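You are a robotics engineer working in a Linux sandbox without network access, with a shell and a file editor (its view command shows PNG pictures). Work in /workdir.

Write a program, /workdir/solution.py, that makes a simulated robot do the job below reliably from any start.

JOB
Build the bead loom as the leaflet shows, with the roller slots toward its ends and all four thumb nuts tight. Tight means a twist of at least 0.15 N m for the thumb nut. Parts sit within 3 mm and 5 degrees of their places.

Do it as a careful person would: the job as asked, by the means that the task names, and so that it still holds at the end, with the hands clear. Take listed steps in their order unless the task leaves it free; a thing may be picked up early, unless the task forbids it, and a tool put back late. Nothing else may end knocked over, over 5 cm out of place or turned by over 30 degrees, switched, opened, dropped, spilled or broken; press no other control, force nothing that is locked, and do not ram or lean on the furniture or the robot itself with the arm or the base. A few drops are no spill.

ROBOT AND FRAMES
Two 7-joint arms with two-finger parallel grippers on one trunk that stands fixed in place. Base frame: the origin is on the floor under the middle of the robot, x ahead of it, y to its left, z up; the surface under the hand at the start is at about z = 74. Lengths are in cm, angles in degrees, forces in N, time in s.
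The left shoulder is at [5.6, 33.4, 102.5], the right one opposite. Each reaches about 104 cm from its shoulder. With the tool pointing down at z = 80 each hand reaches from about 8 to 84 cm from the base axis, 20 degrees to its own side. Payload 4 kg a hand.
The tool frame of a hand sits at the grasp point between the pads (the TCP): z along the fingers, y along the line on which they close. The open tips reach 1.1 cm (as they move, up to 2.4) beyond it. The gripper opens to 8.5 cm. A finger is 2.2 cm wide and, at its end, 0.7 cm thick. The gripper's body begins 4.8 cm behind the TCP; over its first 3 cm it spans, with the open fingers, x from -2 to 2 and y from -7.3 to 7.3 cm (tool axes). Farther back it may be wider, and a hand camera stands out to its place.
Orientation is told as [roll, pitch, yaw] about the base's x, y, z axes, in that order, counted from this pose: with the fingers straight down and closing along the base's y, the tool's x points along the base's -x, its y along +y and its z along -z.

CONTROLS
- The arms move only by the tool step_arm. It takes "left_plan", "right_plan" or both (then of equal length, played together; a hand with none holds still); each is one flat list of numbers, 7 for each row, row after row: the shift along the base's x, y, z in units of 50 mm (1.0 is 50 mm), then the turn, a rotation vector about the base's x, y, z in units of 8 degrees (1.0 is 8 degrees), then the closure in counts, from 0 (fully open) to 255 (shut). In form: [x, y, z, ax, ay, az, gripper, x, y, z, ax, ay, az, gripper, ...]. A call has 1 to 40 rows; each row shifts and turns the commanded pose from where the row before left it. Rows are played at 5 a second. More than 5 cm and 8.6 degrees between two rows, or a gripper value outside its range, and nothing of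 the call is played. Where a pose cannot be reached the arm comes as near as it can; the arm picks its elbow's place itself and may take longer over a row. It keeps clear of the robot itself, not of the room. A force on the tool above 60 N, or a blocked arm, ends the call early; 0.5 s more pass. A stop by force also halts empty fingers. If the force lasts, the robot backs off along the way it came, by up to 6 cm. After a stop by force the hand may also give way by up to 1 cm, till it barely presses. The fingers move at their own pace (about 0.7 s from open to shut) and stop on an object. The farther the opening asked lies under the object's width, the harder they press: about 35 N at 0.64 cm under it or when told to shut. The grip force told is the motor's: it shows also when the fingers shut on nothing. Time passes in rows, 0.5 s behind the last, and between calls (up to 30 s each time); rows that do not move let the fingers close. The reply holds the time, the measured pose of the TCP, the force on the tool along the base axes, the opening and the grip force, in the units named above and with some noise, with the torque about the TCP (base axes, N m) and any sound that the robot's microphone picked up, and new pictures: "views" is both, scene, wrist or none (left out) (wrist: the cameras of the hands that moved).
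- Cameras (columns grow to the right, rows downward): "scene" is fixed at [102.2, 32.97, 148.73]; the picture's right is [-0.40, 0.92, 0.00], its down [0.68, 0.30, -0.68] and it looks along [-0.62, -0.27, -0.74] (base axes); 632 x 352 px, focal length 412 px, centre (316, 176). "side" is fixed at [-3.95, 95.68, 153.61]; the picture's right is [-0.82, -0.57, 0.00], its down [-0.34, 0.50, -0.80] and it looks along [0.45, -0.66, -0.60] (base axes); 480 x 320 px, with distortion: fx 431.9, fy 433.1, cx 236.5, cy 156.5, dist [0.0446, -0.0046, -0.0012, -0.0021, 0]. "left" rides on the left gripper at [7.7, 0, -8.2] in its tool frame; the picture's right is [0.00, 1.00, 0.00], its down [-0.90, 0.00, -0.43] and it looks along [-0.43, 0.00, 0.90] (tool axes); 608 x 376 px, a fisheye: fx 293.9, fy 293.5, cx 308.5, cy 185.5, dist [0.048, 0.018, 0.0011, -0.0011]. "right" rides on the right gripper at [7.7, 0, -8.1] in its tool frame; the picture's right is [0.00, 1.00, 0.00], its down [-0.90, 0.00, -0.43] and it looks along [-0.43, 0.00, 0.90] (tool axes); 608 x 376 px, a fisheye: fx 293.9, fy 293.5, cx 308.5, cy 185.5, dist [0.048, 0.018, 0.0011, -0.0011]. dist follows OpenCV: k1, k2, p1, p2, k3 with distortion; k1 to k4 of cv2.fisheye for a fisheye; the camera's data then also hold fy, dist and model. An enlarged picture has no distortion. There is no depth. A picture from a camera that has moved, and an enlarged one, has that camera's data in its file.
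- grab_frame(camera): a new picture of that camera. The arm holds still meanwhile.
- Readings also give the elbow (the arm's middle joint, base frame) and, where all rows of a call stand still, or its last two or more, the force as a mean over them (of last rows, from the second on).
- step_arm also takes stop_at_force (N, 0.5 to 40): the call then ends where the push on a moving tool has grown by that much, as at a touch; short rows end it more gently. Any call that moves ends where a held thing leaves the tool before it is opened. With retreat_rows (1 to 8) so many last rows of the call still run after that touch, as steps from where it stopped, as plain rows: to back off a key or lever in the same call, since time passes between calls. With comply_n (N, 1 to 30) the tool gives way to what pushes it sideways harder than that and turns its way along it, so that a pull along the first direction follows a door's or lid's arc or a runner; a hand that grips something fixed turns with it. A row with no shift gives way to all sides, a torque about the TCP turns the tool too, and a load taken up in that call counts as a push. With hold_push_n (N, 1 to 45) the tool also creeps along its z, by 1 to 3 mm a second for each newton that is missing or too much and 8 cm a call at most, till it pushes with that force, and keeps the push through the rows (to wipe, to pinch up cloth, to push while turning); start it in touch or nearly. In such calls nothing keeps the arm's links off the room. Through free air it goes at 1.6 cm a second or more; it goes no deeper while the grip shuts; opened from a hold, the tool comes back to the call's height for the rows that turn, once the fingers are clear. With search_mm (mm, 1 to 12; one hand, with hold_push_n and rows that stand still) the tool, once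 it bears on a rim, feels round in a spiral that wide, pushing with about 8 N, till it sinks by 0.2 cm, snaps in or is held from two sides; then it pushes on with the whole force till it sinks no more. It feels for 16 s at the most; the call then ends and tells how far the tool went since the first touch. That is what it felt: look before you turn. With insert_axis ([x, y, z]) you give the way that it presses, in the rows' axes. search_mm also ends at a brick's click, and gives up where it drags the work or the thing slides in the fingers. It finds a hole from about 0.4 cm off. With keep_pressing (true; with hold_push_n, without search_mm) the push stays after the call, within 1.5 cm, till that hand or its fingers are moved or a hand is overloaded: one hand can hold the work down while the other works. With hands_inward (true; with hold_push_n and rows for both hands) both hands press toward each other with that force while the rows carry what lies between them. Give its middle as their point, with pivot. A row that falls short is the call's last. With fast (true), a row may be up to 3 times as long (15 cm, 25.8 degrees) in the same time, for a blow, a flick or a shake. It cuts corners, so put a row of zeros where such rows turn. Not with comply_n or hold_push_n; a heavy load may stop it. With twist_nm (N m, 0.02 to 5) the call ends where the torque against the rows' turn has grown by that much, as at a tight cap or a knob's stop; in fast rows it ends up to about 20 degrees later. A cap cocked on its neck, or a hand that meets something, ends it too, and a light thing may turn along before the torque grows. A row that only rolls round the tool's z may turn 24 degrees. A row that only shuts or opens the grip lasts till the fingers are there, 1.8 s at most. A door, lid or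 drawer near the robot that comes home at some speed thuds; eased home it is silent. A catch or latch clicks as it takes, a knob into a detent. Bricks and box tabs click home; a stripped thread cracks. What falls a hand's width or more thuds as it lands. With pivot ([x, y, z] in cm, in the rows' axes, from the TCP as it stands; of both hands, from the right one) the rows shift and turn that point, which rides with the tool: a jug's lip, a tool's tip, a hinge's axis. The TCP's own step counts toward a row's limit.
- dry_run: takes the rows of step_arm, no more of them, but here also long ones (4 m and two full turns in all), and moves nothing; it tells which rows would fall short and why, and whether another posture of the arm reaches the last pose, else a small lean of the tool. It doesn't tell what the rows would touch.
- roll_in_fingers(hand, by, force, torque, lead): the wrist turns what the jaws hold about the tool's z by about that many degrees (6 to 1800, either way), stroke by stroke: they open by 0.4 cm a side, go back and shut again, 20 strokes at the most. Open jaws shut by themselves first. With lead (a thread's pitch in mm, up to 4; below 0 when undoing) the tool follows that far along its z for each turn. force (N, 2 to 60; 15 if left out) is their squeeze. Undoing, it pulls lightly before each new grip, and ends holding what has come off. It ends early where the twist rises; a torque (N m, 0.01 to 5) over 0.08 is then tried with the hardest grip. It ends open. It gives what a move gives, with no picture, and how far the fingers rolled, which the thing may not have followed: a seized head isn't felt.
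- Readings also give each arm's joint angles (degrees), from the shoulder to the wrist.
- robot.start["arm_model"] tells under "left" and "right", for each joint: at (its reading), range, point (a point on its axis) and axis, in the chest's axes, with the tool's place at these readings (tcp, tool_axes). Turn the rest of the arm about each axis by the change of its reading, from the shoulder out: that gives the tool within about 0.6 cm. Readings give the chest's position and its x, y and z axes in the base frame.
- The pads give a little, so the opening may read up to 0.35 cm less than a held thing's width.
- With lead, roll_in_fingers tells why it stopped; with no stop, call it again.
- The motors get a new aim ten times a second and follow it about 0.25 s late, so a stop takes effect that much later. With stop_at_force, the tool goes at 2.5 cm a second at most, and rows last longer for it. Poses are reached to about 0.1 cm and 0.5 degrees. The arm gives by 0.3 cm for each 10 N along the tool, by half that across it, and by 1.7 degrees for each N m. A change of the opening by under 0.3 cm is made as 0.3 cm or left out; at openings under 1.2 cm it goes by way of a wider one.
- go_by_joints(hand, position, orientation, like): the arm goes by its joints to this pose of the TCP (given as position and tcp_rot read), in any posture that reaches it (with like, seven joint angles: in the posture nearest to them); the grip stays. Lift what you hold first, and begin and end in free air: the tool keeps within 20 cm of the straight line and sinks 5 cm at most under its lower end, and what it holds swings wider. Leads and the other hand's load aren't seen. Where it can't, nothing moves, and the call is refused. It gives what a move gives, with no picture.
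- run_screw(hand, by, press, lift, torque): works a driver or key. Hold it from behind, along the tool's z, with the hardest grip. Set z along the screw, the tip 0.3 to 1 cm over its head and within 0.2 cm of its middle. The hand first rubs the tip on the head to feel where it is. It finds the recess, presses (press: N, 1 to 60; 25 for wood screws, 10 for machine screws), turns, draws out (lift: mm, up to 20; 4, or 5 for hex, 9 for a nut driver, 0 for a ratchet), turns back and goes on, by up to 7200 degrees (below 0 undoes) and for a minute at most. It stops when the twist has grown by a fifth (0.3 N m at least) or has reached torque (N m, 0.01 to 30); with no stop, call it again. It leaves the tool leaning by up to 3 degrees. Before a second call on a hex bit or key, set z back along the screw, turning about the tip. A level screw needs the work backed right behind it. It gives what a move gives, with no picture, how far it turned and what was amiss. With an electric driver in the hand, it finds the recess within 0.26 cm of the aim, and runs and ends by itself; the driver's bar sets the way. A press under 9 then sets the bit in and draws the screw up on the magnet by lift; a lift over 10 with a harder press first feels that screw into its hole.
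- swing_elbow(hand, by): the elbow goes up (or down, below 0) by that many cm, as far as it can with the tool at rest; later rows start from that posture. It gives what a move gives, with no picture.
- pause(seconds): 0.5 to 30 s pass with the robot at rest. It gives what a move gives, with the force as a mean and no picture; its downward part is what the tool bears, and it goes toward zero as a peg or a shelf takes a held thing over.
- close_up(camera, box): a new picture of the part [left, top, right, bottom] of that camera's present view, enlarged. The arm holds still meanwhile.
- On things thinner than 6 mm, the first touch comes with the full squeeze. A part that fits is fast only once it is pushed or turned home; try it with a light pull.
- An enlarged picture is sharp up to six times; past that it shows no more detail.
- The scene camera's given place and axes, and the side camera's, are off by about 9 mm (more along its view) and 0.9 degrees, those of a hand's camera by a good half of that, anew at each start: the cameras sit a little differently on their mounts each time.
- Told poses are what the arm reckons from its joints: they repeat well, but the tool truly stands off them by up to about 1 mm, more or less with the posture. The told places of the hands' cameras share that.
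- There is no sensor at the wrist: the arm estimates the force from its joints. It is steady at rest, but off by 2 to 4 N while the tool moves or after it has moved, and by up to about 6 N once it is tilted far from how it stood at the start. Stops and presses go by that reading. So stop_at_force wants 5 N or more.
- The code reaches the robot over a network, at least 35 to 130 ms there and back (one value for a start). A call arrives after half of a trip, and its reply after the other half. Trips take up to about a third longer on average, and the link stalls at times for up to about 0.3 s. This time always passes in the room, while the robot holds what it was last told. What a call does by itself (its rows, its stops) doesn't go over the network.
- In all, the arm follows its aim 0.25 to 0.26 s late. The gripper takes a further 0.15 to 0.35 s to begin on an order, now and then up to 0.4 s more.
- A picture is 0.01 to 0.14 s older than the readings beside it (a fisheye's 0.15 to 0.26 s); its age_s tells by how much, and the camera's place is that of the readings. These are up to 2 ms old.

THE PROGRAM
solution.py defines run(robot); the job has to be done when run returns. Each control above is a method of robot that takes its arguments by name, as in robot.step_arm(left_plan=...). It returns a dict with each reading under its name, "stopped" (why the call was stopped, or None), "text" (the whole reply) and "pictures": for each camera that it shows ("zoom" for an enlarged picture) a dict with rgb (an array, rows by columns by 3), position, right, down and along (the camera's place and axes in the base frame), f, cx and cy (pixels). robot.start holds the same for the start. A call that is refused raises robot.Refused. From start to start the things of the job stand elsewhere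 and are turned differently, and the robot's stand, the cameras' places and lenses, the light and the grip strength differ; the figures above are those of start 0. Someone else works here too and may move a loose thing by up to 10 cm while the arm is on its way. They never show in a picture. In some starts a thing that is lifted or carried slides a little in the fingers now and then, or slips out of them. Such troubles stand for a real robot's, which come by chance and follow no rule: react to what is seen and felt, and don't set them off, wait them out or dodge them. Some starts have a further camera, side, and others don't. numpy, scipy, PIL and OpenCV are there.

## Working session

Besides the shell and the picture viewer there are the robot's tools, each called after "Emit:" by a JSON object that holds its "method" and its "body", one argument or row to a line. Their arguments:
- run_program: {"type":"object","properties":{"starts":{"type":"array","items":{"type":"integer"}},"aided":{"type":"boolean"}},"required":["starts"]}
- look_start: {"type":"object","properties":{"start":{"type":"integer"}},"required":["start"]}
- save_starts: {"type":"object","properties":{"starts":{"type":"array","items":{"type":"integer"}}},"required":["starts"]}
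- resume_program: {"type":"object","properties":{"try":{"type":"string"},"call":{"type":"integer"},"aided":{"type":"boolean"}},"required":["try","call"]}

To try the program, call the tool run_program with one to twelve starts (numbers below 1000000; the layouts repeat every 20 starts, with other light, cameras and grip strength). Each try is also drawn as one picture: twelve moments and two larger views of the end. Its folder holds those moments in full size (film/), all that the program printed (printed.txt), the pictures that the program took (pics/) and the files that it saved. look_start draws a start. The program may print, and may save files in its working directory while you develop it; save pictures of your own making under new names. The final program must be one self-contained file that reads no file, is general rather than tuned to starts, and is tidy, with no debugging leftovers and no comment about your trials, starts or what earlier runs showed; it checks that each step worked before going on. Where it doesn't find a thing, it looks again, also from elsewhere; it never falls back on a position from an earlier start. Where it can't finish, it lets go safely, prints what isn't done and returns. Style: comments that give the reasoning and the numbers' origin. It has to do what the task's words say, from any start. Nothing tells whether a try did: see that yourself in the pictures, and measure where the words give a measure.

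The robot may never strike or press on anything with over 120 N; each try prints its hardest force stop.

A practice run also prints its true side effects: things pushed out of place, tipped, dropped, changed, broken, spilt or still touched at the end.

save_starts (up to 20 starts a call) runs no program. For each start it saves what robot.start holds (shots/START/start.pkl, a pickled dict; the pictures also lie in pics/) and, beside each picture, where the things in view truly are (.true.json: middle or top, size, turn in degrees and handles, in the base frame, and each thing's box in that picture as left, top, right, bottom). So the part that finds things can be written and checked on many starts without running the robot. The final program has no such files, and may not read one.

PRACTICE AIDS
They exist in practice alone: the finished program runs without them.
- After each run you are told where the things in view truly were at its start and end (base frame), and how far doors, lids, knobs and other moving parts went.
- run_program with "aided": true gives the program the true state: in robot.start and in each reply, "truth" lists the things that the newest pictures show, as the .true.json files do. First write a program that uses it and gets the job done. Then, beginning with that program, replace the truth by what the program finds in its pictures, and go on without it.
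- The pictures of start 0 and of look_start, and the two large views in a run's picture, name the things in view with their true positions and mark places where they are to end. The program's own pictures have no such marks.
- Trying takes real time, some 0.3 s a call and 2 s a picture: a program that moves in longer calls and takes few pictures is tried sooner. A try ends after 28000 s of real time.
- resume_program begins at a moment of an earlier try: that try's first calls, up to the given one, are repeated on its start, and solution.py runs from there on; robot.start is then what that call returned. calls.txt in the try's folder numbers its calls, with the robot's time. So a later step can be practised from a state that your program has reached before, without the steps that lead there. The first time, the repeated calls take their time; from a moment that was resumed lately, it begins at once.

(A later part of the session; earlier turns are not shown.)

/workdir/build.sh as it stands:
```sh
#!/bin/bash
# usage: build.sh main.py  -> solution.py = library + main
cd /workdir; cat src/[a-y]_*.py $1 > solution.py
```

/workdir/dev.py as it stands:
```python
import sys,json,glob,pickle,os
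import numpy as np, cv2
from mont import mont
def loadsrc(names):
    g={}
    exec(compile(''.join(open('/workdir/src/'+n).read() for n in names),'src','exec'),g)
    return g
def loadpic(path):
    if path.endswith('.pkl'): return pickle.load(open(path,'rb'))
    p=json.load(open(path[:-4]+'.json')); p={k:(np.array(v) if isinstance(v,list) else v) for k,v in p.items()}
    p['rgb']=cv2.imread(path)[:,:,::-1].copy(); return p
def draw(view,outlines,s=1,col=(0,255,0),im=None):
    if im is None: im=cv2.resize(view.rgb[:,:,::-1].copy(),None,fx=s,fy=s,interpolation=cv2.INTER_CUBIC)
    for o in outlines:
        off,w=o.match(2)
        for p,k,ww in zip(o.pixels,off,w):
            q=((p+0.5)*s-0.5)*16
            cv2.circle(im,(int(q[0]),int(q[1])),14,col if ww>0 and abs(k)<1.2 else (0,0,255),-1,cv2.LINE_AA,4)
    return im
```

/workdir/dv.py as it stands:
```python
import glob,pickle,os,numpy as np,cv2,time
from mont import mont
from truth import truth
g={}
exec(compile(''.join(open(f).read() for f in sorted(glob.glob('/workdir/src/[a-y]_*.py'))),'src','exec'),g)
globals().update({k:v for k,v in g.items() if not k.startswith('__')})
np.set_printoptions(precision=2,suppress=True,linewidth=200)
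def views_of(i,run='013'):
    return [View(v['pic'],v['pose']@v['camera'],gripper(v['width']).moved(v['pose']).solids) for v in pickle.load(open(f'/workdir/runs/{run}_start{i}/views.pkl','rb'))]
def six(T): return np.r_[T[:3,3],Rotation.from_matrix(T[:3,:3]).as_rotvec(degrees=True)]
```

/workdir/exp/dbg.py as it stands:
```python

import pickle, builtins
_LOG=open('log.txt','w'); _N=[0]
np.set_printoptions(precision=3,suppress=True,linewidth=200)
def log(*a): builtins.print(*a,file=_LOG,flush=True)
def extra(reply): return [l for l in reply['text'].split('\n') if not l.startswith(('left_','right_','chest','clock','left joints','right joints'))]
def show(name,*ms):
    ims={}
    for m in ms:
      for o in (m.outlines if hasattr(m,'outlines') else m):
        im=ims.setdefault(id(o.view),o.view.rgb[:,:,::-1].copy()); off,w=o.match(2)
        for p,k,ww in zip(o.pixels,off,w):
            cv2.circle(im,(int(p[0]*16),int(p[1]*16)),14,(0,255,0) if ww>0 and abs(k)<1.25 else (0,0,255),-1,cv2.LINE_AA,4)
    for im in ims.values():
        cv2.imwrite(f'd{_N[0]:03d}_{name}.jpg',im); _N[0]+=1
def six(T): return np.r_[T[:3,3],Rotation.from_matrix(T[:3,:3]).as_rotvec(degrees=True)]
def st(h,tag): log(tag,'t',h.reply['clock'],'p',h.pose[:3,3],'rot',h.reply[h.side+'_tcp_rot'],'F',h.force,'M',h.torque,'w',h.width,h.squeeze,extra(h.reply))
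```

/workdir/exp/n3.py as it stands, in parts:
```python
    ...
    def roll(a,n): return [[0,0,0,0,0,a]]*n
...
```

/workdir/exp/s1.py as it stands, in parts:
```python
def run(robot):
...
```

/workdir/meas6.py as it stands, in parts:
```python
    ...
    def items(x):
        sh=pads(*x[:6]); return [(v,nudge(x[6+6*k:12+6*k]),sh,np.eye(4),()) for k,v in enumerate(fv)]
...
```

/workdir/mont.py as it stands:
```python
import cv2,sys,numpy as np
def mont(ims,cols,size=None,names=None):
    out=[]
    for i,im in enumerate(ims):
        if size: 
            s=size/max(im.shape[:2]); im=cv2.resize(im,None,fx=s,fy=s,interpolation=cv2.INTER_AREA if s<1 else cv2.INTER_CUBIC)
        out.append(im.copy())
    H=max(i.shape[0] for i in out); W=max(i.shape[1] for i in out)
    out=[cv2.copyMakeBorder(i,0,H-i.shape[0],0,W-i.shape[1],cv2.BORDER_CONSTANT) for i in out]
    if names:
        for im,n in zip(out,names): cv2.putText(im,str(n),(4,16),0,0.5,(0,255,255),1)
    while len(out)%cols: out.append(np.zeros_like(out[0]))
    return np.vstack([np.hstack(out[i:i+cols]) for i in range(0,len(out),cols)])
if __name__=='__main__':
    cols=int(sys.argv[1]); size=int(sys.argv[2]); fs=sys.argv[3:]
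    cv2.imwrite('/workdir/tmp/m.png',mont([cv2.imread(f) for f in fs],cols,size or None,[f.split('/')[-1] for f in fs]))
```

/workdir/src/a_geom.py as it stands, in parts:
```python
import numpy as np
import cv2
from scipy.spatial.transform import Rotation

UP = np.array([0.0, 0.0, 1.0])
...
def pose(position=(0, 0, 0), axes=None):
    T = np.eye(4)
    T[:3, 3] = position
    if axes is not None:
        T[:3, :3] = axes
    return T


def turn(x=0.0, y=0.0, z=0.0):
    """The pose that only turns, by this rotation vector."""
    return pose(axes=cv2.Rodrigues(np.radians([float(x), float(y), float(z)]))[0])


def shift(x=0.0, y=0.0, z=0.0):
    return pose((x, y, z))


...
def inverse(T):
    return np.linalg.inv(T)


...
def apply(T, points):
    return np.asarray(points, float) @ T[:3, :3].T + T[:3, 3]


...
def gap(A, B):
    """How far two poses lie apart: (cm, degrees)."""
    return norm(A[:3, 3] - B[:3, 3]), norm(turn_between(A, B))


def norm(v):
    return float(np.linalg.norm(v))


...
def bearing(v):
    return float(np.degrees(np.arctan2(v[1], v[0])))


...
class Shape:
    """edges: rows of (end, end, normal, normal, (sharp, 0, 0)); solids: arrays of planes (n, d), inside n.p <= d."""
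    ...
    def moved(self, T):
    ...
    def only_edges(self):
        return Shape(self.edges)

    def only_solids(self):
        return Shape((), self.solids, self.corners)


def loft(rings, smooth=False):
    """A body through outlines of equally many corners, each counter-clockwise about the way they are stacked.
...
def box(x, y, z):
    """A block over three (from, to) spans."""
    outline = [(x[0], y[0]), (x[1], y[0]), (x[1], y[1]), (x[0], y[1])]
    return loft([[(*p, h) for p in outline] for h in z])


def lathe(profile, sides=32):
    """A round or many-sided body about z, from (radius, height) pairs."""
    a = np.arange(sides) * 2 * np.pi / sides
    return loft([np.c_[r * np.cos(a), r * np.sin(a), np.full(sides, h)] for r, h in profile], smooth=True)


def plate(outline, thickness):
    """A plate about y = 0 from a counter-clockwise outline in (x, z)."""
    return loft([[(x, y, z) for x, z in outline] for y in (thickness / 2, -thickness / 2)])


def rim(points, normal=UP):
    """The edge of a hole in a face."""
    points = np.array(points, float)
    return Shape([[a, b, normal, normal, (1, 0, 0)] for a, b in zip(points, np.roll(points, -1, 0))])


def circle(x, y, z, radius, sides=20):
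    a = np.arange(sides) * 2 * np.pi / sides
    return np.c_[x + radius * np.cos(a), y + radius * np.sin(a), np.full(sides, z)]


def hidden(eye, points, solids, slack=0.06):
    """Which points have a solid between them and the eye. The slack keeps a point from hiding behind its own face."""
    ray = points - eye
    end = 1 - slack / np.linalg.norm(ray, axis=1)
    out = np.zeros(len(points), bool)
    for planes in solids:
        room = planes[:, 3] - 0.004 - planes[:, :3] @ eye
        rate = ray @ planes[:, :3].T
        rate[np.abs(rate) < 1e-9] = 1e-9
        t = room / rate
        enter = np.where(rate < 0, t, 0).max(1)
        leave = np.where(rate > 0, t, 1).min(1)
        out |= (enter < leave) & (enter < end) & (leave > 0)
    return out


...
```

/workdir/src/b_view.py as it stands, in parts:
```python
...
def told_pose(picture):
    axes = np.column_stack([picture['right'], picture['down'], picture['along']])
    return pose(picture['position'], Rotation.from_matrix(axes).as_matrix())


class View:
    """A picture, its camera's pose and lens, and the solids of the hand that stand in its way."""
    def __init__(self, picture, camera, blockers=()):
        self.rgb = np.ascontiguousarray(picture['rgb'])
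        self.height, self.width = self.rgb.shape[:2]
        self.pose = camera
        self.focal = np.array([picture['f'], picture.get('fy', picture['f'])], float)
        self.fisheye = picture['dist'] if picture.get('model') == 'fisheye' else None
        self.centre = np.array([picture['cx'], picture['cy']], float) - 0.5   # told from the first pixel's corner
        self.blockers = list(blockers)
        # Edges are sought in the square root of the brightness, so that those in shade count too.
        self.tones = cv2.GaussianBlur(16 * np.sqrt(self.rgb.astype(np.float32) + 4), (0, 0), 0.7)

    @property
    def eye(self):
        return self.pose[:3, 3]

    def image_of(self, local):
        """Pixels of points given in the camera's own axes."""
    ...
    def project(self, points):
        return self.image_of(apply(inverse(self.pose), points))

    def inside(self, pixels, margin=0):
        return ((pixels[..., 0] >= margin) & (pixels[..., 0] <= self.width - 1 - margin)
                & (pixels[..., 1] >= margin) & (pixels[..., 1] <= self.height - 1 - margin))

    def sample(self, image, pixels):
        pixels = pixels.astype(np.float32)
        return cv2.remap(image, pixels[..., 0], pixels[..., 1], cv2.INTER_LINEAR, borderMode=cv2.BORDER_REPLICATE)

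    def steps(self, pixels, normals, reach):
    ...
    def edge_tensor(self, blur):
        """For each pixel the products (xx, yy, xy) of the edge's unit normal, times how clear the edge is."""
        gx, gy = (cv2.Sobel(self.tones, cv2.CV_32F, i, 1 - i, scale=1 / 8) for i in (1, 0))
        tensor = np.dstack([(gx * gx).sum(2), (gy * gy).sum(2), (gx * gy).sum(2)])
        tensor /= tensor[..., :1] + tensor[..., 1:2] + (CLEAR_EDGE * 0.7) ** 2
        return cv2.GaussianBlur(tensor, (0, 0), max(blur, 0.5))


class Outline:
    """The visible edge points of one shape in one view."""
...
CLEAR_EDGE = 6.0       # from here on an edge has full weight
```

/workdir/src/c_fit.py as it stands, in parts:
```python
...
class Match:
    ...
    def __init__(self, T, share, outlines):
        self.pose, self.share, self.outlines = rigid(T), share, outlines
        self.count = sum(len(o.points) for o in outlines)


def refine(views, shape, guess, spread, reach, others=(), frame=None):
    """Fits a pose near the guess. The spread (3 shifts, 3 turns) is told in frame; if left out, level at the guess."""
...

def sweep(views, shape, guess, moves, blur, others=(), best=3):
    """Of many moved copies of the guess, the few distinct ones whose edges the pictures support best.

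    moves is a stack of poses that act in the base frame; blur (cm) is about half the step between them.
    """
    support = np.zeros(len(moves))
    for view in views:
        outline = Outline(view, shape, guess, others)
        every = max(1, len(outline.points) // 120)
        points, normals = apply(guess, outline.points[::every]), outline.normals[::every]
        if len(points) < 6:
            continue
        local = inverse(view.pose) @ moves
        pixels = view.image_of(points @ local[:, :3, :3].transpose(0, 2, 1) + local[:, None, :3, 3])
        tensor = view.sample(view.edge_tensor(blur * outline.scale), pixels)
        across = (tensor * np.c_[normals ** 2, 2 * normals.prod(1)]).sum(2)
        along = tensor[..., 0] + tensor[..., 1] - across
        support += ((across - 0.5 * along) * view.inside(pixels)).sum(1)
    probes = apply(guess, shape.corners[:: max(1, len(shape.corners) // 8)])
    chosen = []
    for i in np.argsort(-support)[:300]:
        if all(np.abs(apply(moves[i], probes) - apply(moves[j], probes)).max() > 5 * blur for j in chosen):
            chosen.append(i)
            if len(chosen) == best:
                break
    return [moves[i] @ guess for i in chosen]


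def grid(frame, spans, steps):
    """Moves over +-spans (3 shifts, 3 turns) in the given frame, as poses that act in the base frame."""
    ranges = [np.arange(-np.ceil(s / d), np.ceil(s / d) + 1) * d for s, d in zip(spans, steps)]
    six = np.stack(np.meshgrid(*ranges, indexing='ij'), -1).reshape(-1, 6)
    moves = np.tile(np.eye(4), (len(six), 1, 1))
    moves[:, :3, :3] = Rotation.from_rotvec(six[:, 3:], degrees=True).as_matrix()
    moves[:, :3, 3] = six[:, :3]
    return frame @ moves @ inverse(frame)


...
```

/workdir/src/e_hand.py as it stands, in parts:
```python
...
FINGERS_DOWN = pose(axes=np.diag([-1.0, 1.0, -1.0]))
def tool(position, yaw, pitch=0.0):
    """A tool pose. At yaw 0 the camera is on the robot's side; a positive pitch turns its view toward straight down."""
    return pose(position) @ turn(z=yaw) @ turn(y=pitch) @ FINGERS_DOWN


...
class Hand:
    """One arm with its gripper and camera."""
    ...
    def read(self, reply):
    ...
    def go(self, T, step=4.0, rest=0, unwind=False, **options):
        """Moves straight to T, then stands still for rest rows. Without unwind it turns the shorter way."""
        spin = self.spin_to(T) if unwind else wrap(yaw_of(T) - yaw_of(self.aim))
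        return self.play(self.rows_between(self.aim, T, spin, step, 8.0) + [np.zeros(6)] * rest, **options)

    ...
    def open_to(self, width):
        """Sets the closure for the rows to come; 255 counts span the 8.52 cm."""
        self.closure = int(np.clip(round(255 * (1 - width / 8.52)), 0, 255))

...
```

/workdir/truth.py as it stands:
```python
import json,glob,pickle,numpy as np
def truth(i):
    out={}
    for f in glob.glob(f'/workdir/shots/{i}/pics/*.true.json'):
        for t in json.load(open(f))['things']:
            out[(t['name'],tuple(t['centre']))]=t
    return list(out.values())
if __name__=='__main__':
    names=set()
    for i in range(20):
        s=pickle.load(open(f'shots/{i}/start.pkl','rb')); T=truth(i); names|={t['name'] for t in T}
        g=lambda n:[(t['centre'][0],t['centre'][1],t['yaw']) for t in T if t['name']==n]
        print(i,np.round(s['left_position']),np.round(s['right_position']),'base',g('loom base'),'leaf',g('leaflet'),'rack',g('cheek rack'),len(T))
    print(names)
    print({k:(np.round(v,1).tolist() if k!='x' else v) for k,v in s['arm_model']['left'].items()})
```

View /workdir/tmp/m.png

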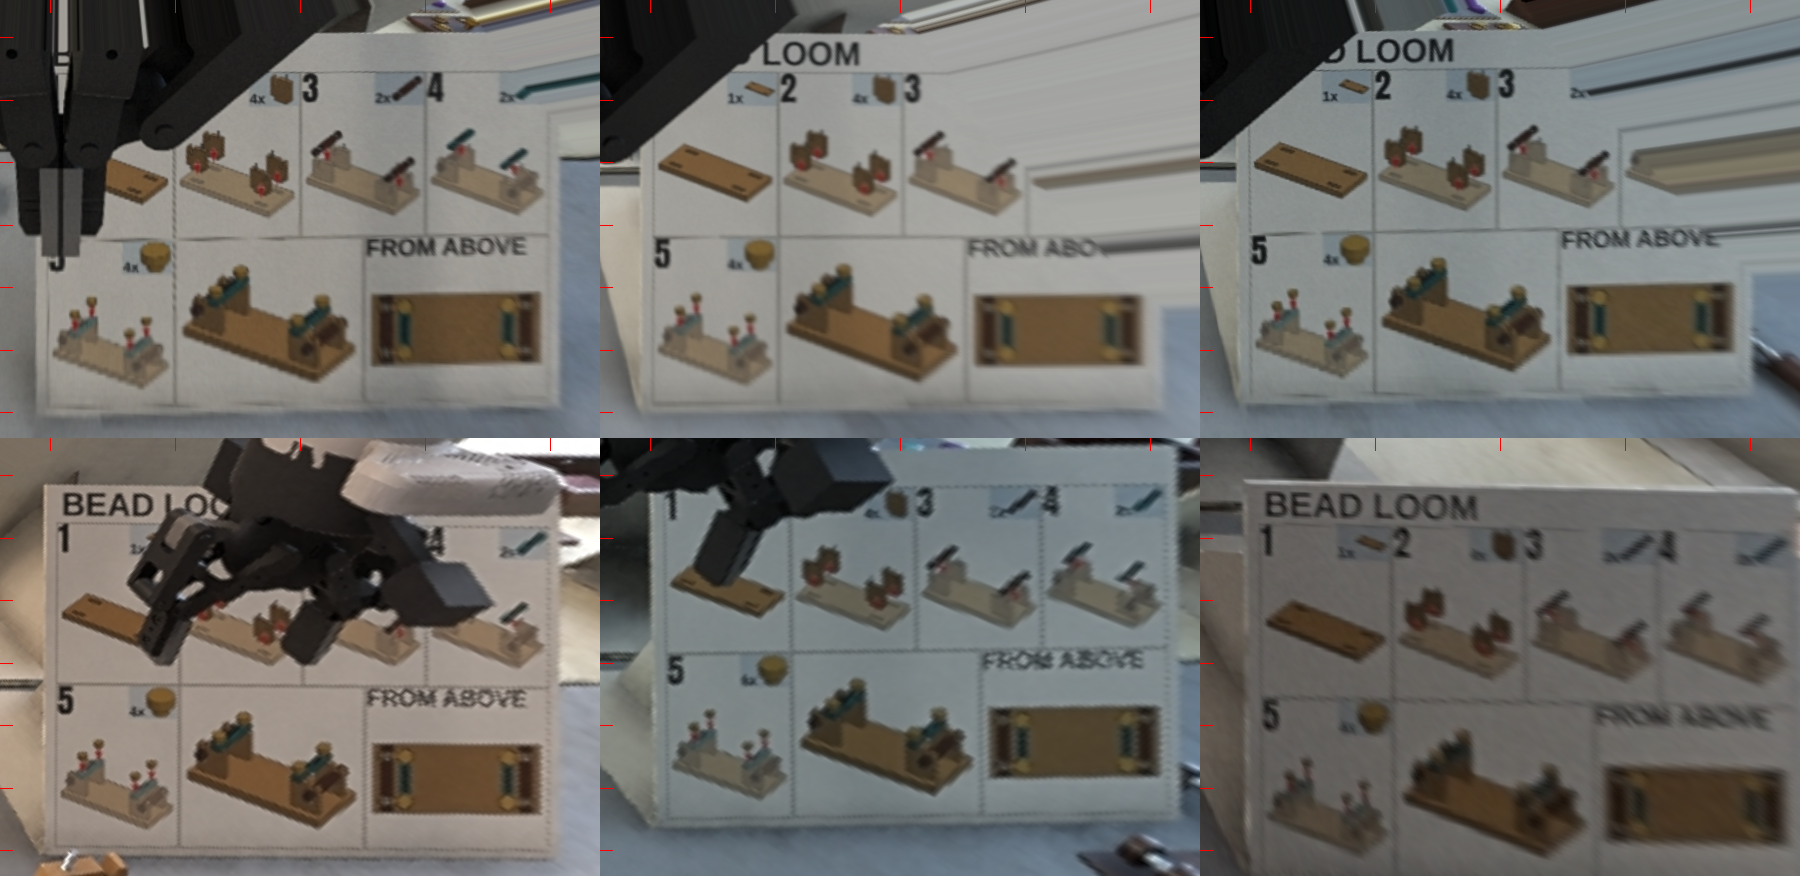

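```bash
cd /workdir && python - <<'E'
s=open('src/b_view.py').read()
s=s.replace('''        self.tones = cv2.GaussianBlur(16 * np.sqrt(self.rgb.astype(np.float32) + 4), (0, 0), 0.7)
''','''        self.tones = cv2.GaussianBlur(16 * np.sqrt(self.rgb.astype(np.float32) + 4), (0, 0), 0.7)
        self.tensors = {}
''')
s=s.replace('''    def sample(self, image, pixels):
        pixels = pixels.astype(np.float32)
        return cv2.remap(image, pixels[..., 0], pixels[..., 1], cv2.INTER_LINEAR, borderMode=cv2.BORDER_REPLICATE)
''','''    def sees(self, points, others=()):
        return self.inside(self.project(points), 2) & ~hidden(self.eye, points, [*self.blockers, *others])

    def sample(self, image, pixels):
        """The image's values at an array of pixels of any shape; remap takes at most 32767 to a side."""
        flat = pixels.reshape(-1, 2).astype(np.float32)
        block = np.resize(flat, (len(flat) // 1024 + 1, 1024, 2))
        values = cv2.remap(image, block, None, cv2.INTER_LINEAR, borderMode=cv2.BORDER_REPLICATE)
        return values.reshape(-1, *image.shape[2:])[:len(flat)].reshape(*pixels.shape[:-1], *image.shape[2:])

    @cached_property
    def tints(self):
        """Masks of the kit's colours. They are told against the table's grey, which takes out the colour cast.

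        The limits are logarithms of red over green and of green over blue, set wide round what each material shows.
        """
        r, g, b = np.log(cv2.GaussianBlur(self.rgb.astype(np.float32), (0, 0), 1) + 4).transpose(2, 0, 1)
        red, yellow = r - g, g - b
        grey = (np.abs(red) < 0.15) & (np.abs(yellow) < 0.15) & (g > np.log(70))
        if grey.any():
            red, yellow, g = (a - np.median(a[grey]) for a in (red, yellow, g))
        bright = np.exp(g)
        masks = {'grey': (np.abs(red) < 0.1) & (np.abs(yellow) < 0.11) & (bright > 0.4),
                 'teal': red < -0.2,
                 'brass': (yellow > 0.3) | (yellow > 0.08) & (bright > 1.4),    # a glint is nearly white
                 'light wood': (red > 0.06) & (yellow > 0.13) & (bright > 0.35),
                 'dark wood': (red > 0.08) & (yellow < 0.33) & (bright < 0.95)}
        return {name: mask.astype(np.float32) for name, mask in masks.items()}

    def shows(self, colour, points):
        return self.sample(self.tints[colour], self.project(points)) > 0.4
''')
s=s.replace('''        gx, gy = (cv2.Sobel(self.tones, cv2.CV_32F, i, 1 - i, scale=1 / 8) for i in (1, 0))
        tensor = np.dstack([(gx * gx).sum(2), (gy * gy).sum(2), (gx * gy).sum(2)])
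        tensor /= tensor[..., :1] + tensor[..., 1:2] + (CLEAR_EDGE * 0.7) ** 2
        return cv2.GaussianBlur(tensor, (0, 0), max(blur, 0.5))
''','''        blur = max(round(2 * blur) / 2, 0.5)
        if blur not in self.tensors:
            gx, gy = (cv2.Sobel(self.tones, cv2.CV_32F, i, 1 - i, scale=1 / 8) for i in (1, 0))
            tensor = np.dstack([(gx * gx).sum(2), (gy * gy).sum(2), (gx * gy).sum(2)])
            tensor /= tensor[..., :1] + tensor[..., 1:2] + (CLEAR_EDGE * 0.7) ** 2
            self.tensors[blur] = cv2.GaussianBlur(tensor, (0, 0), blur)
        return self.tensors[blur]
''')
open('src/b_view.py','w').write(s)

s=open('src/a_geom.py').read()
s=s.replace("import numpy as np\nimport cv2\n","from functools import cached_property, lru_cache\nfrom itertools import permutations, product\n\nimport cv2\nimport numpy as np\n")
s=s.replace('''    for planes in solids:
        room = planes[:, 3] - 0.004 - planes[:, :3] @ eye
        rate = ray @ planes[:, :3].T
        rate[np.abs(rate) < 1e-9] = 1e-9
        t = room / rate
        enter = np.where(rate < 0, t, 0).max(1)
        leave = np.where(rate > 0, t, 1).min(1)
        out |= (enter < leave) & (enter < end) & (leave > 0)
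    return out
''','''    planes, firsts = np.vstack(solids), np.cumsum([0] + [len(s) for s in solids[:-1]])
    rate = ray @ planes[:, :3].T
    rate[np.abs(rate) < 1e-9] = 1e-9
    t = (planes[:, 3] - 0.004 - planes[:, :3] @ eye) / rate
    enter = np.maximum.reduceat(np.where(rate < 0, t, 0), firsts, axis=1)
    leave = np.minimum.reduceat(np.where(rate > 0, t, 1), firsts, axis=1)
    return ((enter < leave) & (enter < end[:, None]) & (leave > 0)).any(1)
''')
s=s.replace('''    ray = points - eye
    end = 1 - slack / np.linalg.norm(ray, axis=1)
    out = np.zeros(len(points), bool)
''','''    if not len(solids) or not len(points):
        return np.zeros(len(points), bool)
    ray = points - eye
    end = 1 - slack / np.linalg.norm(ray, axis=1)
''')
s=s.replace('''def rim(points, normal=UP):
    """The edge of a hole in a face."""
    points = np.array(points, float)
    return Shape([[a, b, normal, normal, (1, 0, 0)] for a, b in zip(points, np.roll(points, -1, 0))])
''','''def rim(points, normal=UP):
    """The edge of a hole in a face, or of a picture on it."""
    points = np.array(points, float)
    return Shape([[a, b, normal, normal, (1, 0, 0)] for a, b in zip(points, np.roll(points, -1, 0))])


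def oblong(x, y, z):
    return [(x[0], y[0], z), (x[1], y[0], z), (x[1], y[1], z), (x[0], y[1], z)]
''')
s=s.replace('''    outline = [(x[0], y[0]), (x[1], y[0]), (x[1], y[1]), (x[0], y[1])]
    return loft([[(*p, h) for p in outline] for h in z])
''','''    return loft([oblong(x, y, h) for h in z])
''')
open('src/a_geom.py','w').write(s)

s=open('src/c_fit.py').read()
s=s.replace('''        self.count = sum(len(o.points) for o in outlines)
''','''        self.count = sum(len(o.points) for o in outlines)
        # Chance alone finds up to half of any outline, so only what lies beyond that speaks for the shape.
        self.evidence = self.count * (share - 0.5)
''')
a=s.index('def sweep('); b=s.index('def grid(')
s=s[:a]+'''def support(view, shape, guess, moves, blur, others=()):
    """How well a picture's edges back each of many moved copies of the guess: the mean, and over how many points.

    moves is a stack of poses that act in the base frame; blur (cm) is about half the step between them.
    """
    outline = Outline(view, shape, guess, others)
    every = max(1, len(outline.points) // 80)
    points, normals = apply(guess, outline.points[::every]), outline.normals[::every]
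    if len(points) < 6:
        return np.zeros(len(moves)), 0
    local = inverse(view.pose) @ moves
    pixels = view.image_of(points @ local[:, :3, :3].transpose(0, 2, 1) + local[:, None, :3, 3])
    tensor = view.sample(view.edge_tensor(blur * outline.scale), pixels)
    across = (tensor * np.c_[normals ** 2, 2 * normals.prod(1)]).sum(2)
    along = tensor[..., 0] + tensor[..., 1] - across
    return ((across - 0.5 * along) * view.inside(pixels)).mean(1), len(outline.points)


def sweep(views, shape, guess, moves, blur, others=(), best=3):
    """Of many moved copies of the guess, the few distinct ones that the pictures back best."""
    backing = sum(np.multiply(*support(view, shape, guess, moves, blur, others)) for view in views)
    probes = apply(guess, shape.corners[:: max(1, len(shape.corners) // 8)])
    chosen = []
    for i in np.argsort(-backing)[:300]:
        if all(np.abs(apply(moves[i], probes) - apply(moves[j], probes)).max() > 5 * blur for j in chosen):
            chosen.append(i)
            if len(chosen) == best:
                break
    return [moves[i] @ guess for i in chosen]


'''+s[b:]
open('src/c_fit.py','w').write(s)
E
cat > src/d_parts.py <<'E'


# ---------------------------------------------------------------------------
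# The kit and what stands round it, measured in enlarged pictures
# ---------------------------------------------------------------------------

MORTISE_X, MORTISE_Y = 10.8, 4.0          # the mortises' middles, from the base's middle
BASE_TOP = 2.0
CHEEK_TOP, TENON, STUD = 6.0, 1.2, 1.8    # over the shoulder, under it, and over the cheek's top
SLOT_X, STUD_X = 1.6, -1.6                # along the cheek, from its middle
SLOT_DEPTH = 2.4
ROLLER_RADIUS, NECK_RADIUS = 1.17, 0.4
COMB_TOP, SPRING_TOP = 1.1, 1.8
NUT_TOP, NUT_FLATS = 2.0, 2.6


def base_shape():
    """Origin under its middle, x along it."""
    shape = box((-15, 15), (-6.2, 6.2), (0, BASE_TOP))
    for x, y in product((-MORTISE_X, MORTISE_X), (-MORTISE_Y, MORTISE_Y)):
        shape += rim(oblong((x - 2.05, x + 2.05), (y - 0.65, y + 0.65), BASE_TOP))
    return shape


def cheek_shape():
    """Origin in the middle of its shoulder, x toward the slot. The tenon gets no edges: mostly it is sunk."""
    top, floor, near, far = CHEEK_TOP, CHEEK_TOP - SLOT_DEPTH, SLOT_X - 0.475, SLOT_X + 0.475
    prong = [(3.2, 0), (3.2, top - 0.8), (2.8, top), (far + 0.2, top), (far, top - 0.3)]
    back = [(near, top - 0.3), (near - 0.2, top), (-3.2, top), (-3.2, 0)]
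    shape = plate([*prong, (far, floor), (near, floor), *back], 1.2).only_edges()
    for piece in ([*prong, (far, 0)], [(near, 0), *back], [(-3.2, 0), (3.2, 0), (3.2, floor), (-3.2, floor)]):
        shape += plate(piece, 1.2).only_solids()
    stud = lathe([(0.29, top), (0.29, top + STUD - 0.1), (0.2, top + STUD)], 16).moved(shift(STUD_X))
    return shape + stud + box((-2, 2), (-0.6, 0.6), (-TENON, 0)).only_solids()


def roller_shape():
    """Origin in its middle, x along it."""
    def drum(start, end):
        r = ROLLER_RADIUS
        return lathe([(r - 0.1, start), (r, start + 0.1), (r, end - 0.1), (r - 0.1, end)], 24)
    end = lathe([(NECK_RADIUS, 3.25), (NECK_RADIUS, 4.75)], 16) + drum(4.75, 6.0)
    return (drum(-3.25, 3.25) + end + end.moved(turn(180))).moved(turn(y=90))


def comb_shape():
    """Origin under its middle, x along it. The spring has no steady outline and only hides things."""
    shape = box((-5.3, 5.3), (-1, 1), (0, COMB_TOP))
    for x in (-MORTISE_Y, MORTISE_Y):
        shape += rim(circle(x, 0, COMB_TOP, 0.39)) + rim(circle(x, 0, 0, 0.39), -UP)
    return shape + box((-2.4, 2.4), (-0.35, 0.35), (COMB_TOP, SPRING_TOP)).only_solids()


def nut_shape():
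    """Origin under its hub, x and y across flats of its twelve-sided head."""
    head = lathe([(1.35, 0.9), (1.35, NUT_TOP - 0.11), (1.2, NUT_TOP)], 12).moved(turn(z=15))
    return head + lathe([(0.8, 0), (0.8, 0.9)], 20) + rim(circle(0, 0, 0, 0.33), -UP)


LEAFLET_FACE = turn(y=-60)    # its x runs up the sheet, which leans back by 30 degrees


def leaflet_shape():
    """Origin in the middle of its foot, x to its back. The clearest edges are those of its view from above."""
    sheet = box((0, 30.3), (-21, 21), (-0.3, 0)) + rim(oblong((3.9, 9.6), (-19.3, -5.7), 0))
    stand = plate([(0.5, 0), (19.5, 0), (15.3, 26)], 40).only_solids()
    return sheet.moved(LEAFLET_FACE) + stand


class Kind:
    """One sort of thing.

    marks: points of it that show its colour, the first near its middle.
    rests: the ways it lies on a level face at z = 0, each as (pose, flips, yaws). flips counts the quarter turns
           to the way it is built in; yaws is the range of turns about the vertical that look different.
    twins: the turns that leave it as it is.
    holds: where the pads can take it, each as (point, closing axis, width, how far the tips pass the point).
    entry: how far it has to be over its seat to hang free of everything.
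    """

    def __init__(self, name, shape, colour, marks, rests, twins=(np.eye(4),), holds=(), entry=0.0):
        self.name, self.shape, self.colour, self.marks = name, shape, colour, np.array(marks, float)
        self.rests, self.twins, self.holds, self.entry = rests, twins, holds, entry
        self.radius = np.linalg.norm((shape.corners - self.marks[0])[:, :2], axis=1).max()

    def flips(self, T):
        """The quarter turns that a part at this pose is from the way it is built in."""
        ups = [(twin[:3, :3] @ rest[2, :3], flips) for rest, flips, _ in self.rests for twin in self.twins]
        return max(ups, key=lambda up: up[0] @ T[2, :3])[1]


AS_IT_IS = [(np.eye(4), 0, (0, 180))]
X, Y, Z = np.eye(3)

BASE = Kind('base', base_shape(), 'light wood', [(0, 0, 2), *oblong((-6, 6), (-5, 5), 2), (14, 0, 2), (-14, 0, 2)],
            AS_IT_IS)
RACK = Kind('cheek rack', box((-11, 11), (-3.6, 3.6), (0, 1.7)), 'dark wood',
            [(0, 0, 1), *oblong((-10.3, 10.3), (-3.4, 3.4), 1), *oblong((-5.6, 5.6), (-3.4, 3.4), 1)], AS_IT_IS)
REST = Kind('roller rest', box((-6, 6), (-6.5, 6.5), (0, 0.6)), 'dark wood',
            [(0, 0, 0.6), *oblong((-5, 5), (-5.5, 5.5), 0.6)], AS_IT_IS)
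LEAFLET = Kind('leaflet', leaflet_shape(), 'light wood',
               apply(LEAFLET_FACE, [(6.7, -12.5, 0), *oblong((5, 8.5), (-15, -10), 0), (6.7, 3, 0), (19, 15, 0)]),
               [(np.eye(4), 0, (-45, 45))])    # it is there to be read, so it faces the robot

CHEEK = Kind('cheek', cheek_shape(), 'light wood', [(0, 0, 3), *oblong((-2.5, 2.6), (0, 0), 5)[:2], (0, 0, 5.5)],
             [(shift(z=TENON), 0, (0, 360)), (np.eye(4), 0, (0, 360)),    # on its tenon, and with that sunk
              (shift(z=0.6) @ turn(90), 1, (0, 360)), (shift(z=0.6) @ turn(-90), 1, (0, 360)),
              (shift(z=3.2) @ turn(y=90), 1, (0, 360)), (shift(z=3.2) @ turn(y=-90), 1, (0, 360))],
             holds=[((0, 0, 4.2), Y, 1.2, 1.55), ((0, 0, 3.6), X, 6.4, 0.8)], entry=TENON)
ROLLER = Kind('roller', roller_shape(), 'dark wood', [(0, 0, 0), (2.5, 0, 0), (-2.5, 0, 0), (5.4, 0, 0), (-5.4, 0, 0)],
              [(shift(z=ROLLER_RADIUS), 0, (0, 180)), (shift(z=6) @ turn(y=90), 1, (0, 1))],
              twins=(np.eye(4), turn(z=180)),
              holds=[((x, 0, 0), Y, 2 * ROLLER_RADIUS, 0.7) for x in (0, 1, -1, 2, -2)],
              entry=SLOT_DEPTH - NECK_RADIUS + ROLLER_RADIUS)
COMB = Kind('comb', comb_shape(), 'teal', [(0, 0, 0.5), *oblong((-3, 3), (-0.6, 0.6), 0.5), (4.9, 0, 0.5), (-4.9, 0, 0.5)],
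            [(np.eye(4), 0, (0, 180)), (shift(z=5.3) @ turn(y=90), 1, (0, 360)),
             (shift(z=1) @ turn(90), 2, (0, 360)), (shift(z=1.45) @ turn(135), 2, (0, 360)),
             (shift(z=SPRING_TOP) @ turn(180), 2, (0, 180))],
            twins=(np.eye(4), turn(z=180)),
            holds=[((x, 0, 0.55), Y, 2.0, 0.35) for x in (0, 1.5, -1.5, 3.8, -3.8)]
            + [((x, 0, 0.55), Z, COMB_TOP, 0.6) for x in (4.1, -4.1)], entry=STUD)
NUT = Kind('thumb nut', nut_shape(), 'brass', [(0, 0, 1.4), *oblong((-0.5, 0.5), (-0.5, 0.5), 1.4)],
           [(np.eye(4), 0, (0, 30)), (shift(z=NUT_FLATS / 2) @ turn(y=90), 1, (0, 360)),
            (shift(z=NUT_TOP) @ turn(180), 2, (0, 30))],
           twins=[turn(z=a) for a in range(0, 360, 30)],
           holds=[((0, 0, 1.45), Y, NUT_FLATS, 0.5)], entry=STUD - COMB_TOP)


class Thing:
    def __init__(self, kind, T):
        self.kind, self.pose = kind, T

    @property
    def shape(self):
        return self.kind.shape.moved(self.pose)

    @property
    def middle(self):
        return apply(self.pose, self.kind.marks[0])


def solids_of(things):
    return [solid for thing in things for solid in thing.shape.solids]
E
cat > src/f_search.py <<'E'


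# ---------------------------------------------------------------------------
# Finding things on the table
# ---------------------------------------------------------------------------

NEAR, FAR, SIDE = 12.0, 100.0, 70.0    # the part of the room that is mapped: a little more than the hands reach


def lattice(step, z):
    x, y = np.meshgrid(np.arange(NEAR, FAR, step), np.arange(-SIDE, SIDE, step), indexing='ij')
    return np.dstack([x, y, np.full(x.shape, z)])


class Table:
    """The table's height and outline. The floor has the colour of wood, so parts are sought on the table alone."""

    def __init__(self, views, z):
        self.z = z
        points = lattice(1.0, z)
        grey = other = 0
        for view in views:
            flat = points.reshape(-1, 3)
            seen, shown = view.sees(flat), view.shows('grey', flat)
            grey, other = grey + (seen & shown), other + (seen & ~shown)
        # Grey things off the table's plane fall on another place in each view, and are outvoted.
        mask = (grey > 2 * other).reshape(points.shape[:2]).astype(np.uint8)
        mask = cv2.morphologyEx(mask, cv2.MORPH_OPEN, np.ones((3, 3), np.uint8))
        count, labels, stats, _ = cv2.connectedComponentsWithStats(mask)
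        if count < 2:
            raise Trouble('the table is not in view')
        self.bare = labels == 1 + stats[1:, cv2.CC_STAT_AREA].argmax()
        # The table stands square to the robot; the outermost percent of the grey is stray.
        self.low, self.high = np.percentile(points[self.bare][:, :2], [0.5, 99.5], axis=0)

    def holds(self, points, margin=0.0):
        return ((points[..., :2] >= self.low + margin) & (points[..., :2] <= self.high - margin)).all(-1)


class Relief:
    """The height of the things over each spot of the table, every thing grown by a margin.

    A hand that is clear of the relief can also come and go straight up.
    """
    CELL = 0.2

    def __init__(self, z, things, margin=0.0):
        self.heights = np.full((int((FAR - NEAR) / self.CELL), int(2 * SIDE / self.CELL)), z, np.float32)
        for thing in things:
            shape = thing.shape
            grown = margin + (0.7 if thing.kind is LEAFLET else 0)    # its outline is faint and less well known
            i, j = np.transpose(self.cells(np.array([shape.corners.min(0) - grown, shape.corners.max(0) + grown])))
            rows, columns = np.mgrid[i[0]:j[0] + 1, i[1]:j[1] + 1]
            spots = np.dstack([rows, columns]) * self.CELL + [NEAR, -SIDE]
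            for planes in shape.solids:
                rise = np.where(np.abs(planes[:, 2]) < 1e-6, 1e-6, planes[:, 2])
                bounds = (planes[:, 3] + grown - spots @ planes[:, :2].T) / rise
                top, bottom = bounds[..., rise > 0].min(2), bounds[..., rise < 0].max(2)
                self.heights[rows, columns] = np.maximum(self.heights[rows, columns], np.where(top >= bottom, top, z))

    def cells(self, points):
        cells = np.rint((points[..., :2] - [NEAR, -SIDE]) / self.CELL).astype(int)
        return tuple(np.clip(cells[..., k], 0, self.heights.shape[k] - 1) for k in (0, 1))

    def under(self, points):
        return self.heights[self.cells(points)]

    def clearance(self, points):
        return float((points[..., 2] - self.under(points)).min())


def hunches(view, kind, rests, spots, known, step):
    """Poses at which one picture shows both the kind's colour and its edges: rows of (score, rest's number, pose).

    spots are the places, on whatever would bear it, over which the thing's middle may lie.
    """
    found = []
    for number, (rest, _, yaws) in enumerate(rests):
        middle = apply(rest, kind.marks[0])
        centred = shift(*-middle) @ rest
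        seeds = spots + middle[2] * UP
        beside = [(0, 0, 0), *oblong((-0.45, 0.45), (-0.45, 0.45), 0)]    # the middle itself may glint
        seeds = seeds[view.shows(kind.colour, seeds[:, None] + beside).any(1)]
        seeds = seeds[view.sees(seeds, known)]
        # The outline changes little over a tile, so it is worked out once for each.
        tiles = np.floor(seeds[:, :2] / max(8, kind.radius)) @ [1000, 1]
        for yaw in np.arange(*yaws, min(15, np.degrees(1.5 * step / kind.radius))):
            lying = turn(z=yaw) @ centred
            likely = view.shows(kind.colour, seeds[:, None] + apply(lying, kind.marks)).mean(1) >= 0.55
            for tile in np.unique(tiles[likely]):
                group = seeds[likely & (tiles == tile)]
                anchor = group[len(group) // 2]
                moves = np.tile(np.eye(4), (len(group), 1, 1))
                moves[:, :3, 3] = group - anchor
                means, count = support(view, kind.shape, pose(anchor) @ lying, moves, step / 2, known)
                scores = means * min(1.0, count / (12 * kind.radius)) ** 0.5    # a scrap of outline fits anywhere
                found += [(scores[i], number, pose(group[i]) @ lying) for i in np.argsort(-scores)[:6]]
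    return found


def hunt(views, kind, rests, table, things, wanted, within=None):
    """Up to wanted things of a kind, the surest first, that are not among the known things.

    within is a (point, radius) that narrows the search. A thing counts if most of its outline and colour show.
    """
    step = 0.35 if kind.holds else 0.7
    spots = lattice(step, table.z).reshape(-1, 3)
    spots = spots[table.holds(spots, -3)]
    if within is not None:
        spots = spots[np.linalg.norm(spots[:, :2] - within[0][:2], axis=1) < within[1]]
    if kind.holds:
        spots[:, 2] = Relief(table.z, [t for t in things if t.kind in (BASE, RACK, REST)]).under(spots)
    known = solids_of(things)
    guesses = sorted((h for view in views for h in hunches(view, kind, rests, spots, known, step)), key=lambda h: -h[0])

    fits, tried = [], []
    for _, number, T in guesses:
        guess = Thing(kind, T)
        rivals = [(n, t) for n, t in tried if norm((t.middle - guess.middle)[:2]) < 0.6 * kind.radius + 0.5]
        alike = [t for n, t in rivals if n == number]
        if len(alike) >= 3 or any(norm(t.middle - guess.middle) < 3 * step and gap(t.pose, T)[1] < 20 for t in alike):
            continue
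        tried.append((number, guess))
        watching = [v for v in views if v.sees(apply(T, kind.marks), known).mean() > 0.3]
        watching = sorted(watching, key=lambda v: norm(v.eye - guess.middle))[:3]
        if watching:
            spread = [1, 1, 0.4, 3, 3, 8] if kind.holds else [1.5, 1.5, 0.4, 0.3, 0.3, 4]
            match = refine(watching, kind.shape, T, spread, 2 * step, known, pose(guess.middle))
            marks = apply(match.pose, kind.marks)
            colours = np.concatenate([v.shows(kind.colour, marks)[v.sees(marks, known)] for v in watching])
            if match.share > LIKELY and match.count >= 20 and len(colours) and colours.mean() > 0.45:
                fits.append(match)
        if len(tried) >= 6 * wanted + 4 * len(rests):
            break

    new = []
    for match in sorted(fits, key=lambda m: -m.evidence):
        thing = Thing(kind, match.pose)
        thing.match = match
        if len(new) < wanted and not any(overlap(thing, other) for other in things + new):
            new.append(thing)
    return new


def overlap(thing, other):
    """Whether one's marks lie inside the other, which two real things can't."""
    def within(a, b):
        marks = np.c_[apply(a.pose, a.kind.marks), -np.ones(len(a.kind.marks))]
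        return np.any([(marks @ planes.T).max(1) < 0.1 for planes in b.shape.solids], axis=0).mean() > 0.3
    return within(thing, other) or within(other, thing)


LIKELY = 0.55
class Trouble(Exception):
    pass
E
cat > td.py <<'E'
from dv import *
import sys
from dev import draw
NM={'base':'loom base','cheek rack':'cheek rack','roller rest':'roller rest','leaflet':'leaflet','cheek':'loom cheek','roller':'warp roller','comb':'warp comb','thumb nut':'thumb nut'}
for i in map(int,sys.argv[1:]):
    vs=views_of(i); t0=time.time(); tb=Table(vs,74); print(i,'table',tb.low,tb.high,round(time.time()-t0,1))
    things=[]; tr=truth(i)
    for kind,n in ((BASE,1),(LEAFLET,1),(RACK,1),(REST,1),(CHEEK,4),(ROLLER,2),(COMB,2),(NUT,4)):
        t0=time.time(); new=hunt(vs,kind,[r for r in kind.rests if r[1]==0],tb,things,n+1); things+=new[:n]
        out=[]
        for t in new:
            c=[x for x in tr if x['name']==NM[kind.name]]
            p=apply(t.pose,[9.65,0,0]) if kind is LEAFLET else t.pose[:3,3]
            e=min([norm(p[:2]-x['centre'][:2]) for x in c]) if c else -1
            out.append(f'{e:.1f}/{t.match.share:.2f}/{t.match.count}'+(f'/y{bearing(t.pose[:3,0]):.0f}' if kind is CHEEK else ''))
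        print('  ',kind.name,f'{time.time()-t0:.1f}s',*out, '' if len(new)==n else '<<<<')
E
python td.py 0 1 3
```

```text
0 table [ 34. -66.] [95. 68.] 0.2
   base 8.1s 0.3/0.71/473 
   leaflet 8.6s -1.0/0.79/217 -1.0/0.72/44 <<<<
   cheek rack 4.0s 0.3/0.87/213 49.2/0.56/213 <<<<
   roller rest 4.7s 0.6/0.76/230 
   cheek 35.7s 0.3/0.73/182/y-99 1.1/0.62/182/y-99 34.0/0.63/26/y-176 <<<<
   roller 22.1s 0.6/0.75/255 0.4/0.73/212 52.5/0.71/119 <<<<
   comb 2.6s 0.3/0.85/142 0.6/0.79/167 63.4/0.59/55 <<<<
   thumb nut 3.6s 0.3/0.76/79 0.5/0.71/76 0.7/0.74/50 0.7/0.69/64 9.4/0.61/70 <<<<
1 table [ 39. -60.] [99. 60.] 0.2
   base 9.9s 0.3/0.75/466 
   leaflet 9.6s -1.0/0.74/165 
   cheek rack 5.6s 0.8/0.73/245 0.9/0.58/241 <<<<
   roller rest 5.6s 0.4/0.69/196 
   cheek 38.9s 0.6/0.71/171/y-108 0.3/0.67/156/y-107 3.4/0.79/80/y-106 <<<<
   roller 22.8s 0.3/0.73/211 1.3/0.71/169 
   comb 1.6s 1.1/0.87/162 1.2/0.85/123 
   thumb nut 2.1s 1.3/0.81/62 1.1/0.69/80 0.2/0.72/50 39.0/0.67/57 0.7/0.64/59 <<<<
3 table [ 23. -56.] [99. 63.] 0.1
   base 8.3s 0.0/0.73/545 
   leaflet 8.5s 0.2/0.76/324 
   cheek rack 3.0s 0.2/0.87/201 
   roller rest 3.3s 0.7/0.79/210 1.1/0.63/206 <<<<
   cheek 31.6s 0.3/0.74/148/y-86 0.2/0.68/146/y-86 1.2/0.65/179/y-88 <<<<
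   roller 18.9s 0.5/0.88/220 0.5/0.67/263 36.3/0.60/173 <<<<
   comb 2.5s 0.7/0.91/125 0.7/0.73/153 
   thumb nut 3.1s 0.7/0.91/65 0.5/0.72/81 0.3/0.72/67 0.1/0.65/79 25.5/0.59/78 <<<<
```

```bash
cd /workdir && cat > m8.py <<'E'
from dv import *
ims=[]
for i in (0,1,3,6,8,9):
    vs=views_of(i); P=lattice(.5,74); f=P.reshape(-1,3)
    acc=[]
    for v in vs:
        c=v.sample(v.rgb[:,:,::-1],v.project(f)).astype(float); c[~v.sees(f)]=np.nan; acc.append(c)
    im=np.nan_to_num(np.nanmedian(acc,0)).reshape(*P.shape[:2],3).astype(np.uint8)
    ims.append(cv2.resize(im,None,fx=2,fy=2))
cv2.imwrite('tmp/m.png',mont(ims,3))
import cProfile,pstats
vs=views_of(3); tb=Table(vs,74)
cProfile.run('hunt(vs[2:5],BASE,BASE.rests,tb,[],1)','tmp/p'); pstats.Stats('tmp/p').sort_stats('tottime').print_stats(6)
E
python m8.py 2>&1 | tail -14
```

```text
         1427895 function calls in 4.711 seconds

   Ordered by: internal time
   List reduced from 206 to 6 due to restriction <6>

   ncalls  tottime  percall  cumtime  percall filename:lineno(function)
    34585    0.643    0.000    0.643    0.000 {method 'reduce' of 'numpy.ufunc' objects}
     7439    0.574    0.000    1.234    0.000 src:227(image_of)
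     2002    0.303    0.000    3.654    0.002 src:387(support)
     2627    0.277    0.000    0.277    0.000 {remap}
```

View /workdir/tmp/m.png

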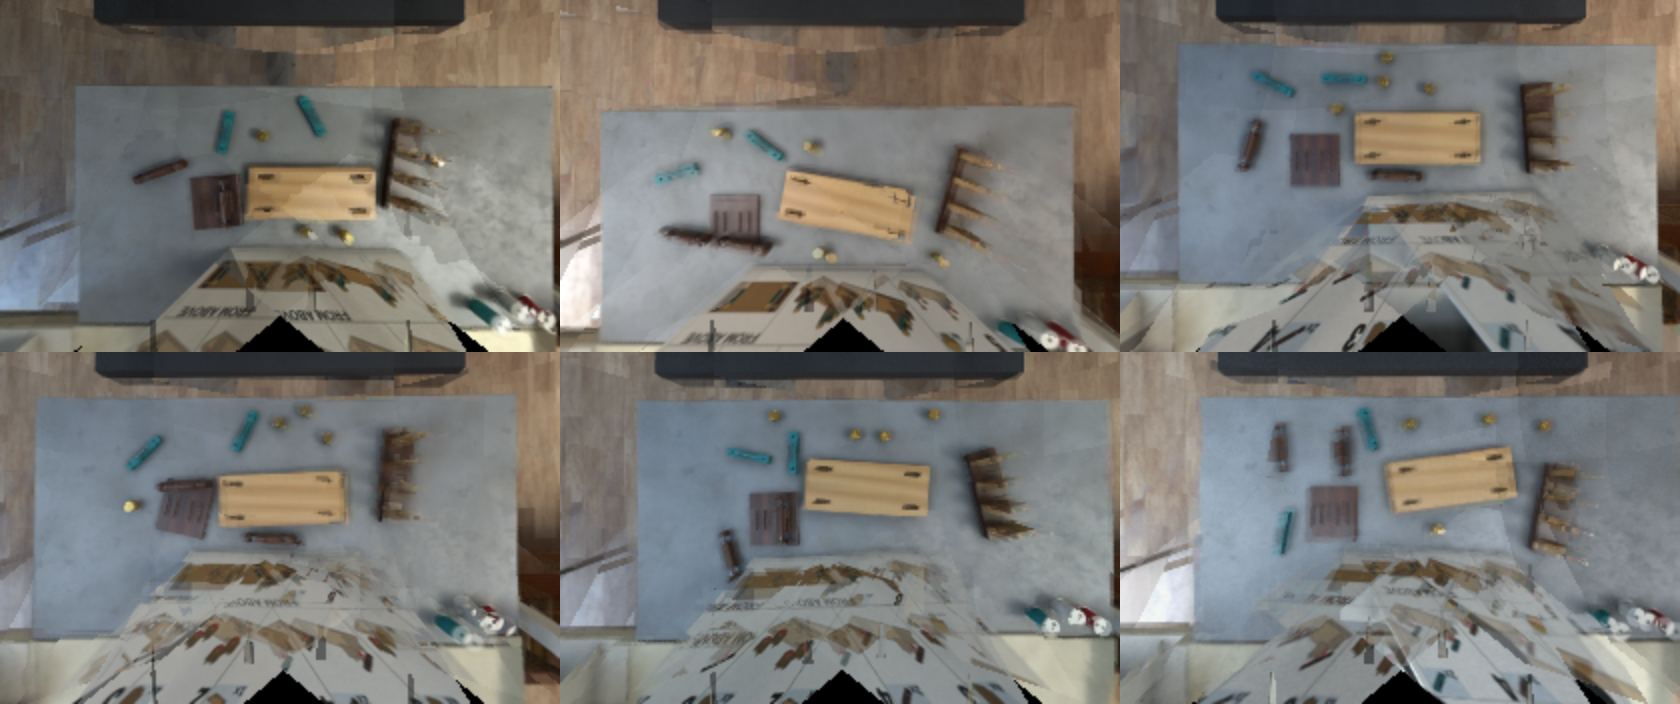

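```bash
cd /workdir && cat > exp/h1.py <<'E'
def run(robot):
    h=Hand(robot,'right'); out=[]
    sc=robot.start['pictures']['scene']; v=View(sc,told_pose(sc))
    h.open_to(3.2)
    for k in (0,90):
        T=tool((45,-22,100),0); d=v.eye-T[:3,3]; el=np.degrees(np.arctan2(d[2],norm(d[:2])))
        T=pose(T[:3,3])@turn(z=bearing(d))@turn(y=-el)@turn(z=[90,180][k>0])@FINGERS_DOWN
        h.go(T,rest=2,unwind=True); log(gap(h.pose,T),el)
        px=v.project(apply(h.pose,[0,0,-8])); r=13*v.focal[0]/norm(d)
        b=[int(np.clip(a,0,m)) for a,m in zip((px[0]-r,px[1]-r,px[0]+r,px[1]+r),(v.width,v.height)*2)]
        out.append(dict(pic=robot.close_up(camera='scene',box=b)['pictures']['zoom'],pose=h.pose,width=h.width))
    pickle.dump(out,open('views.pkl','wb'))
E
./build.sh "exp/dbg.py exp/h1.py"
```

```text
(no output)
```

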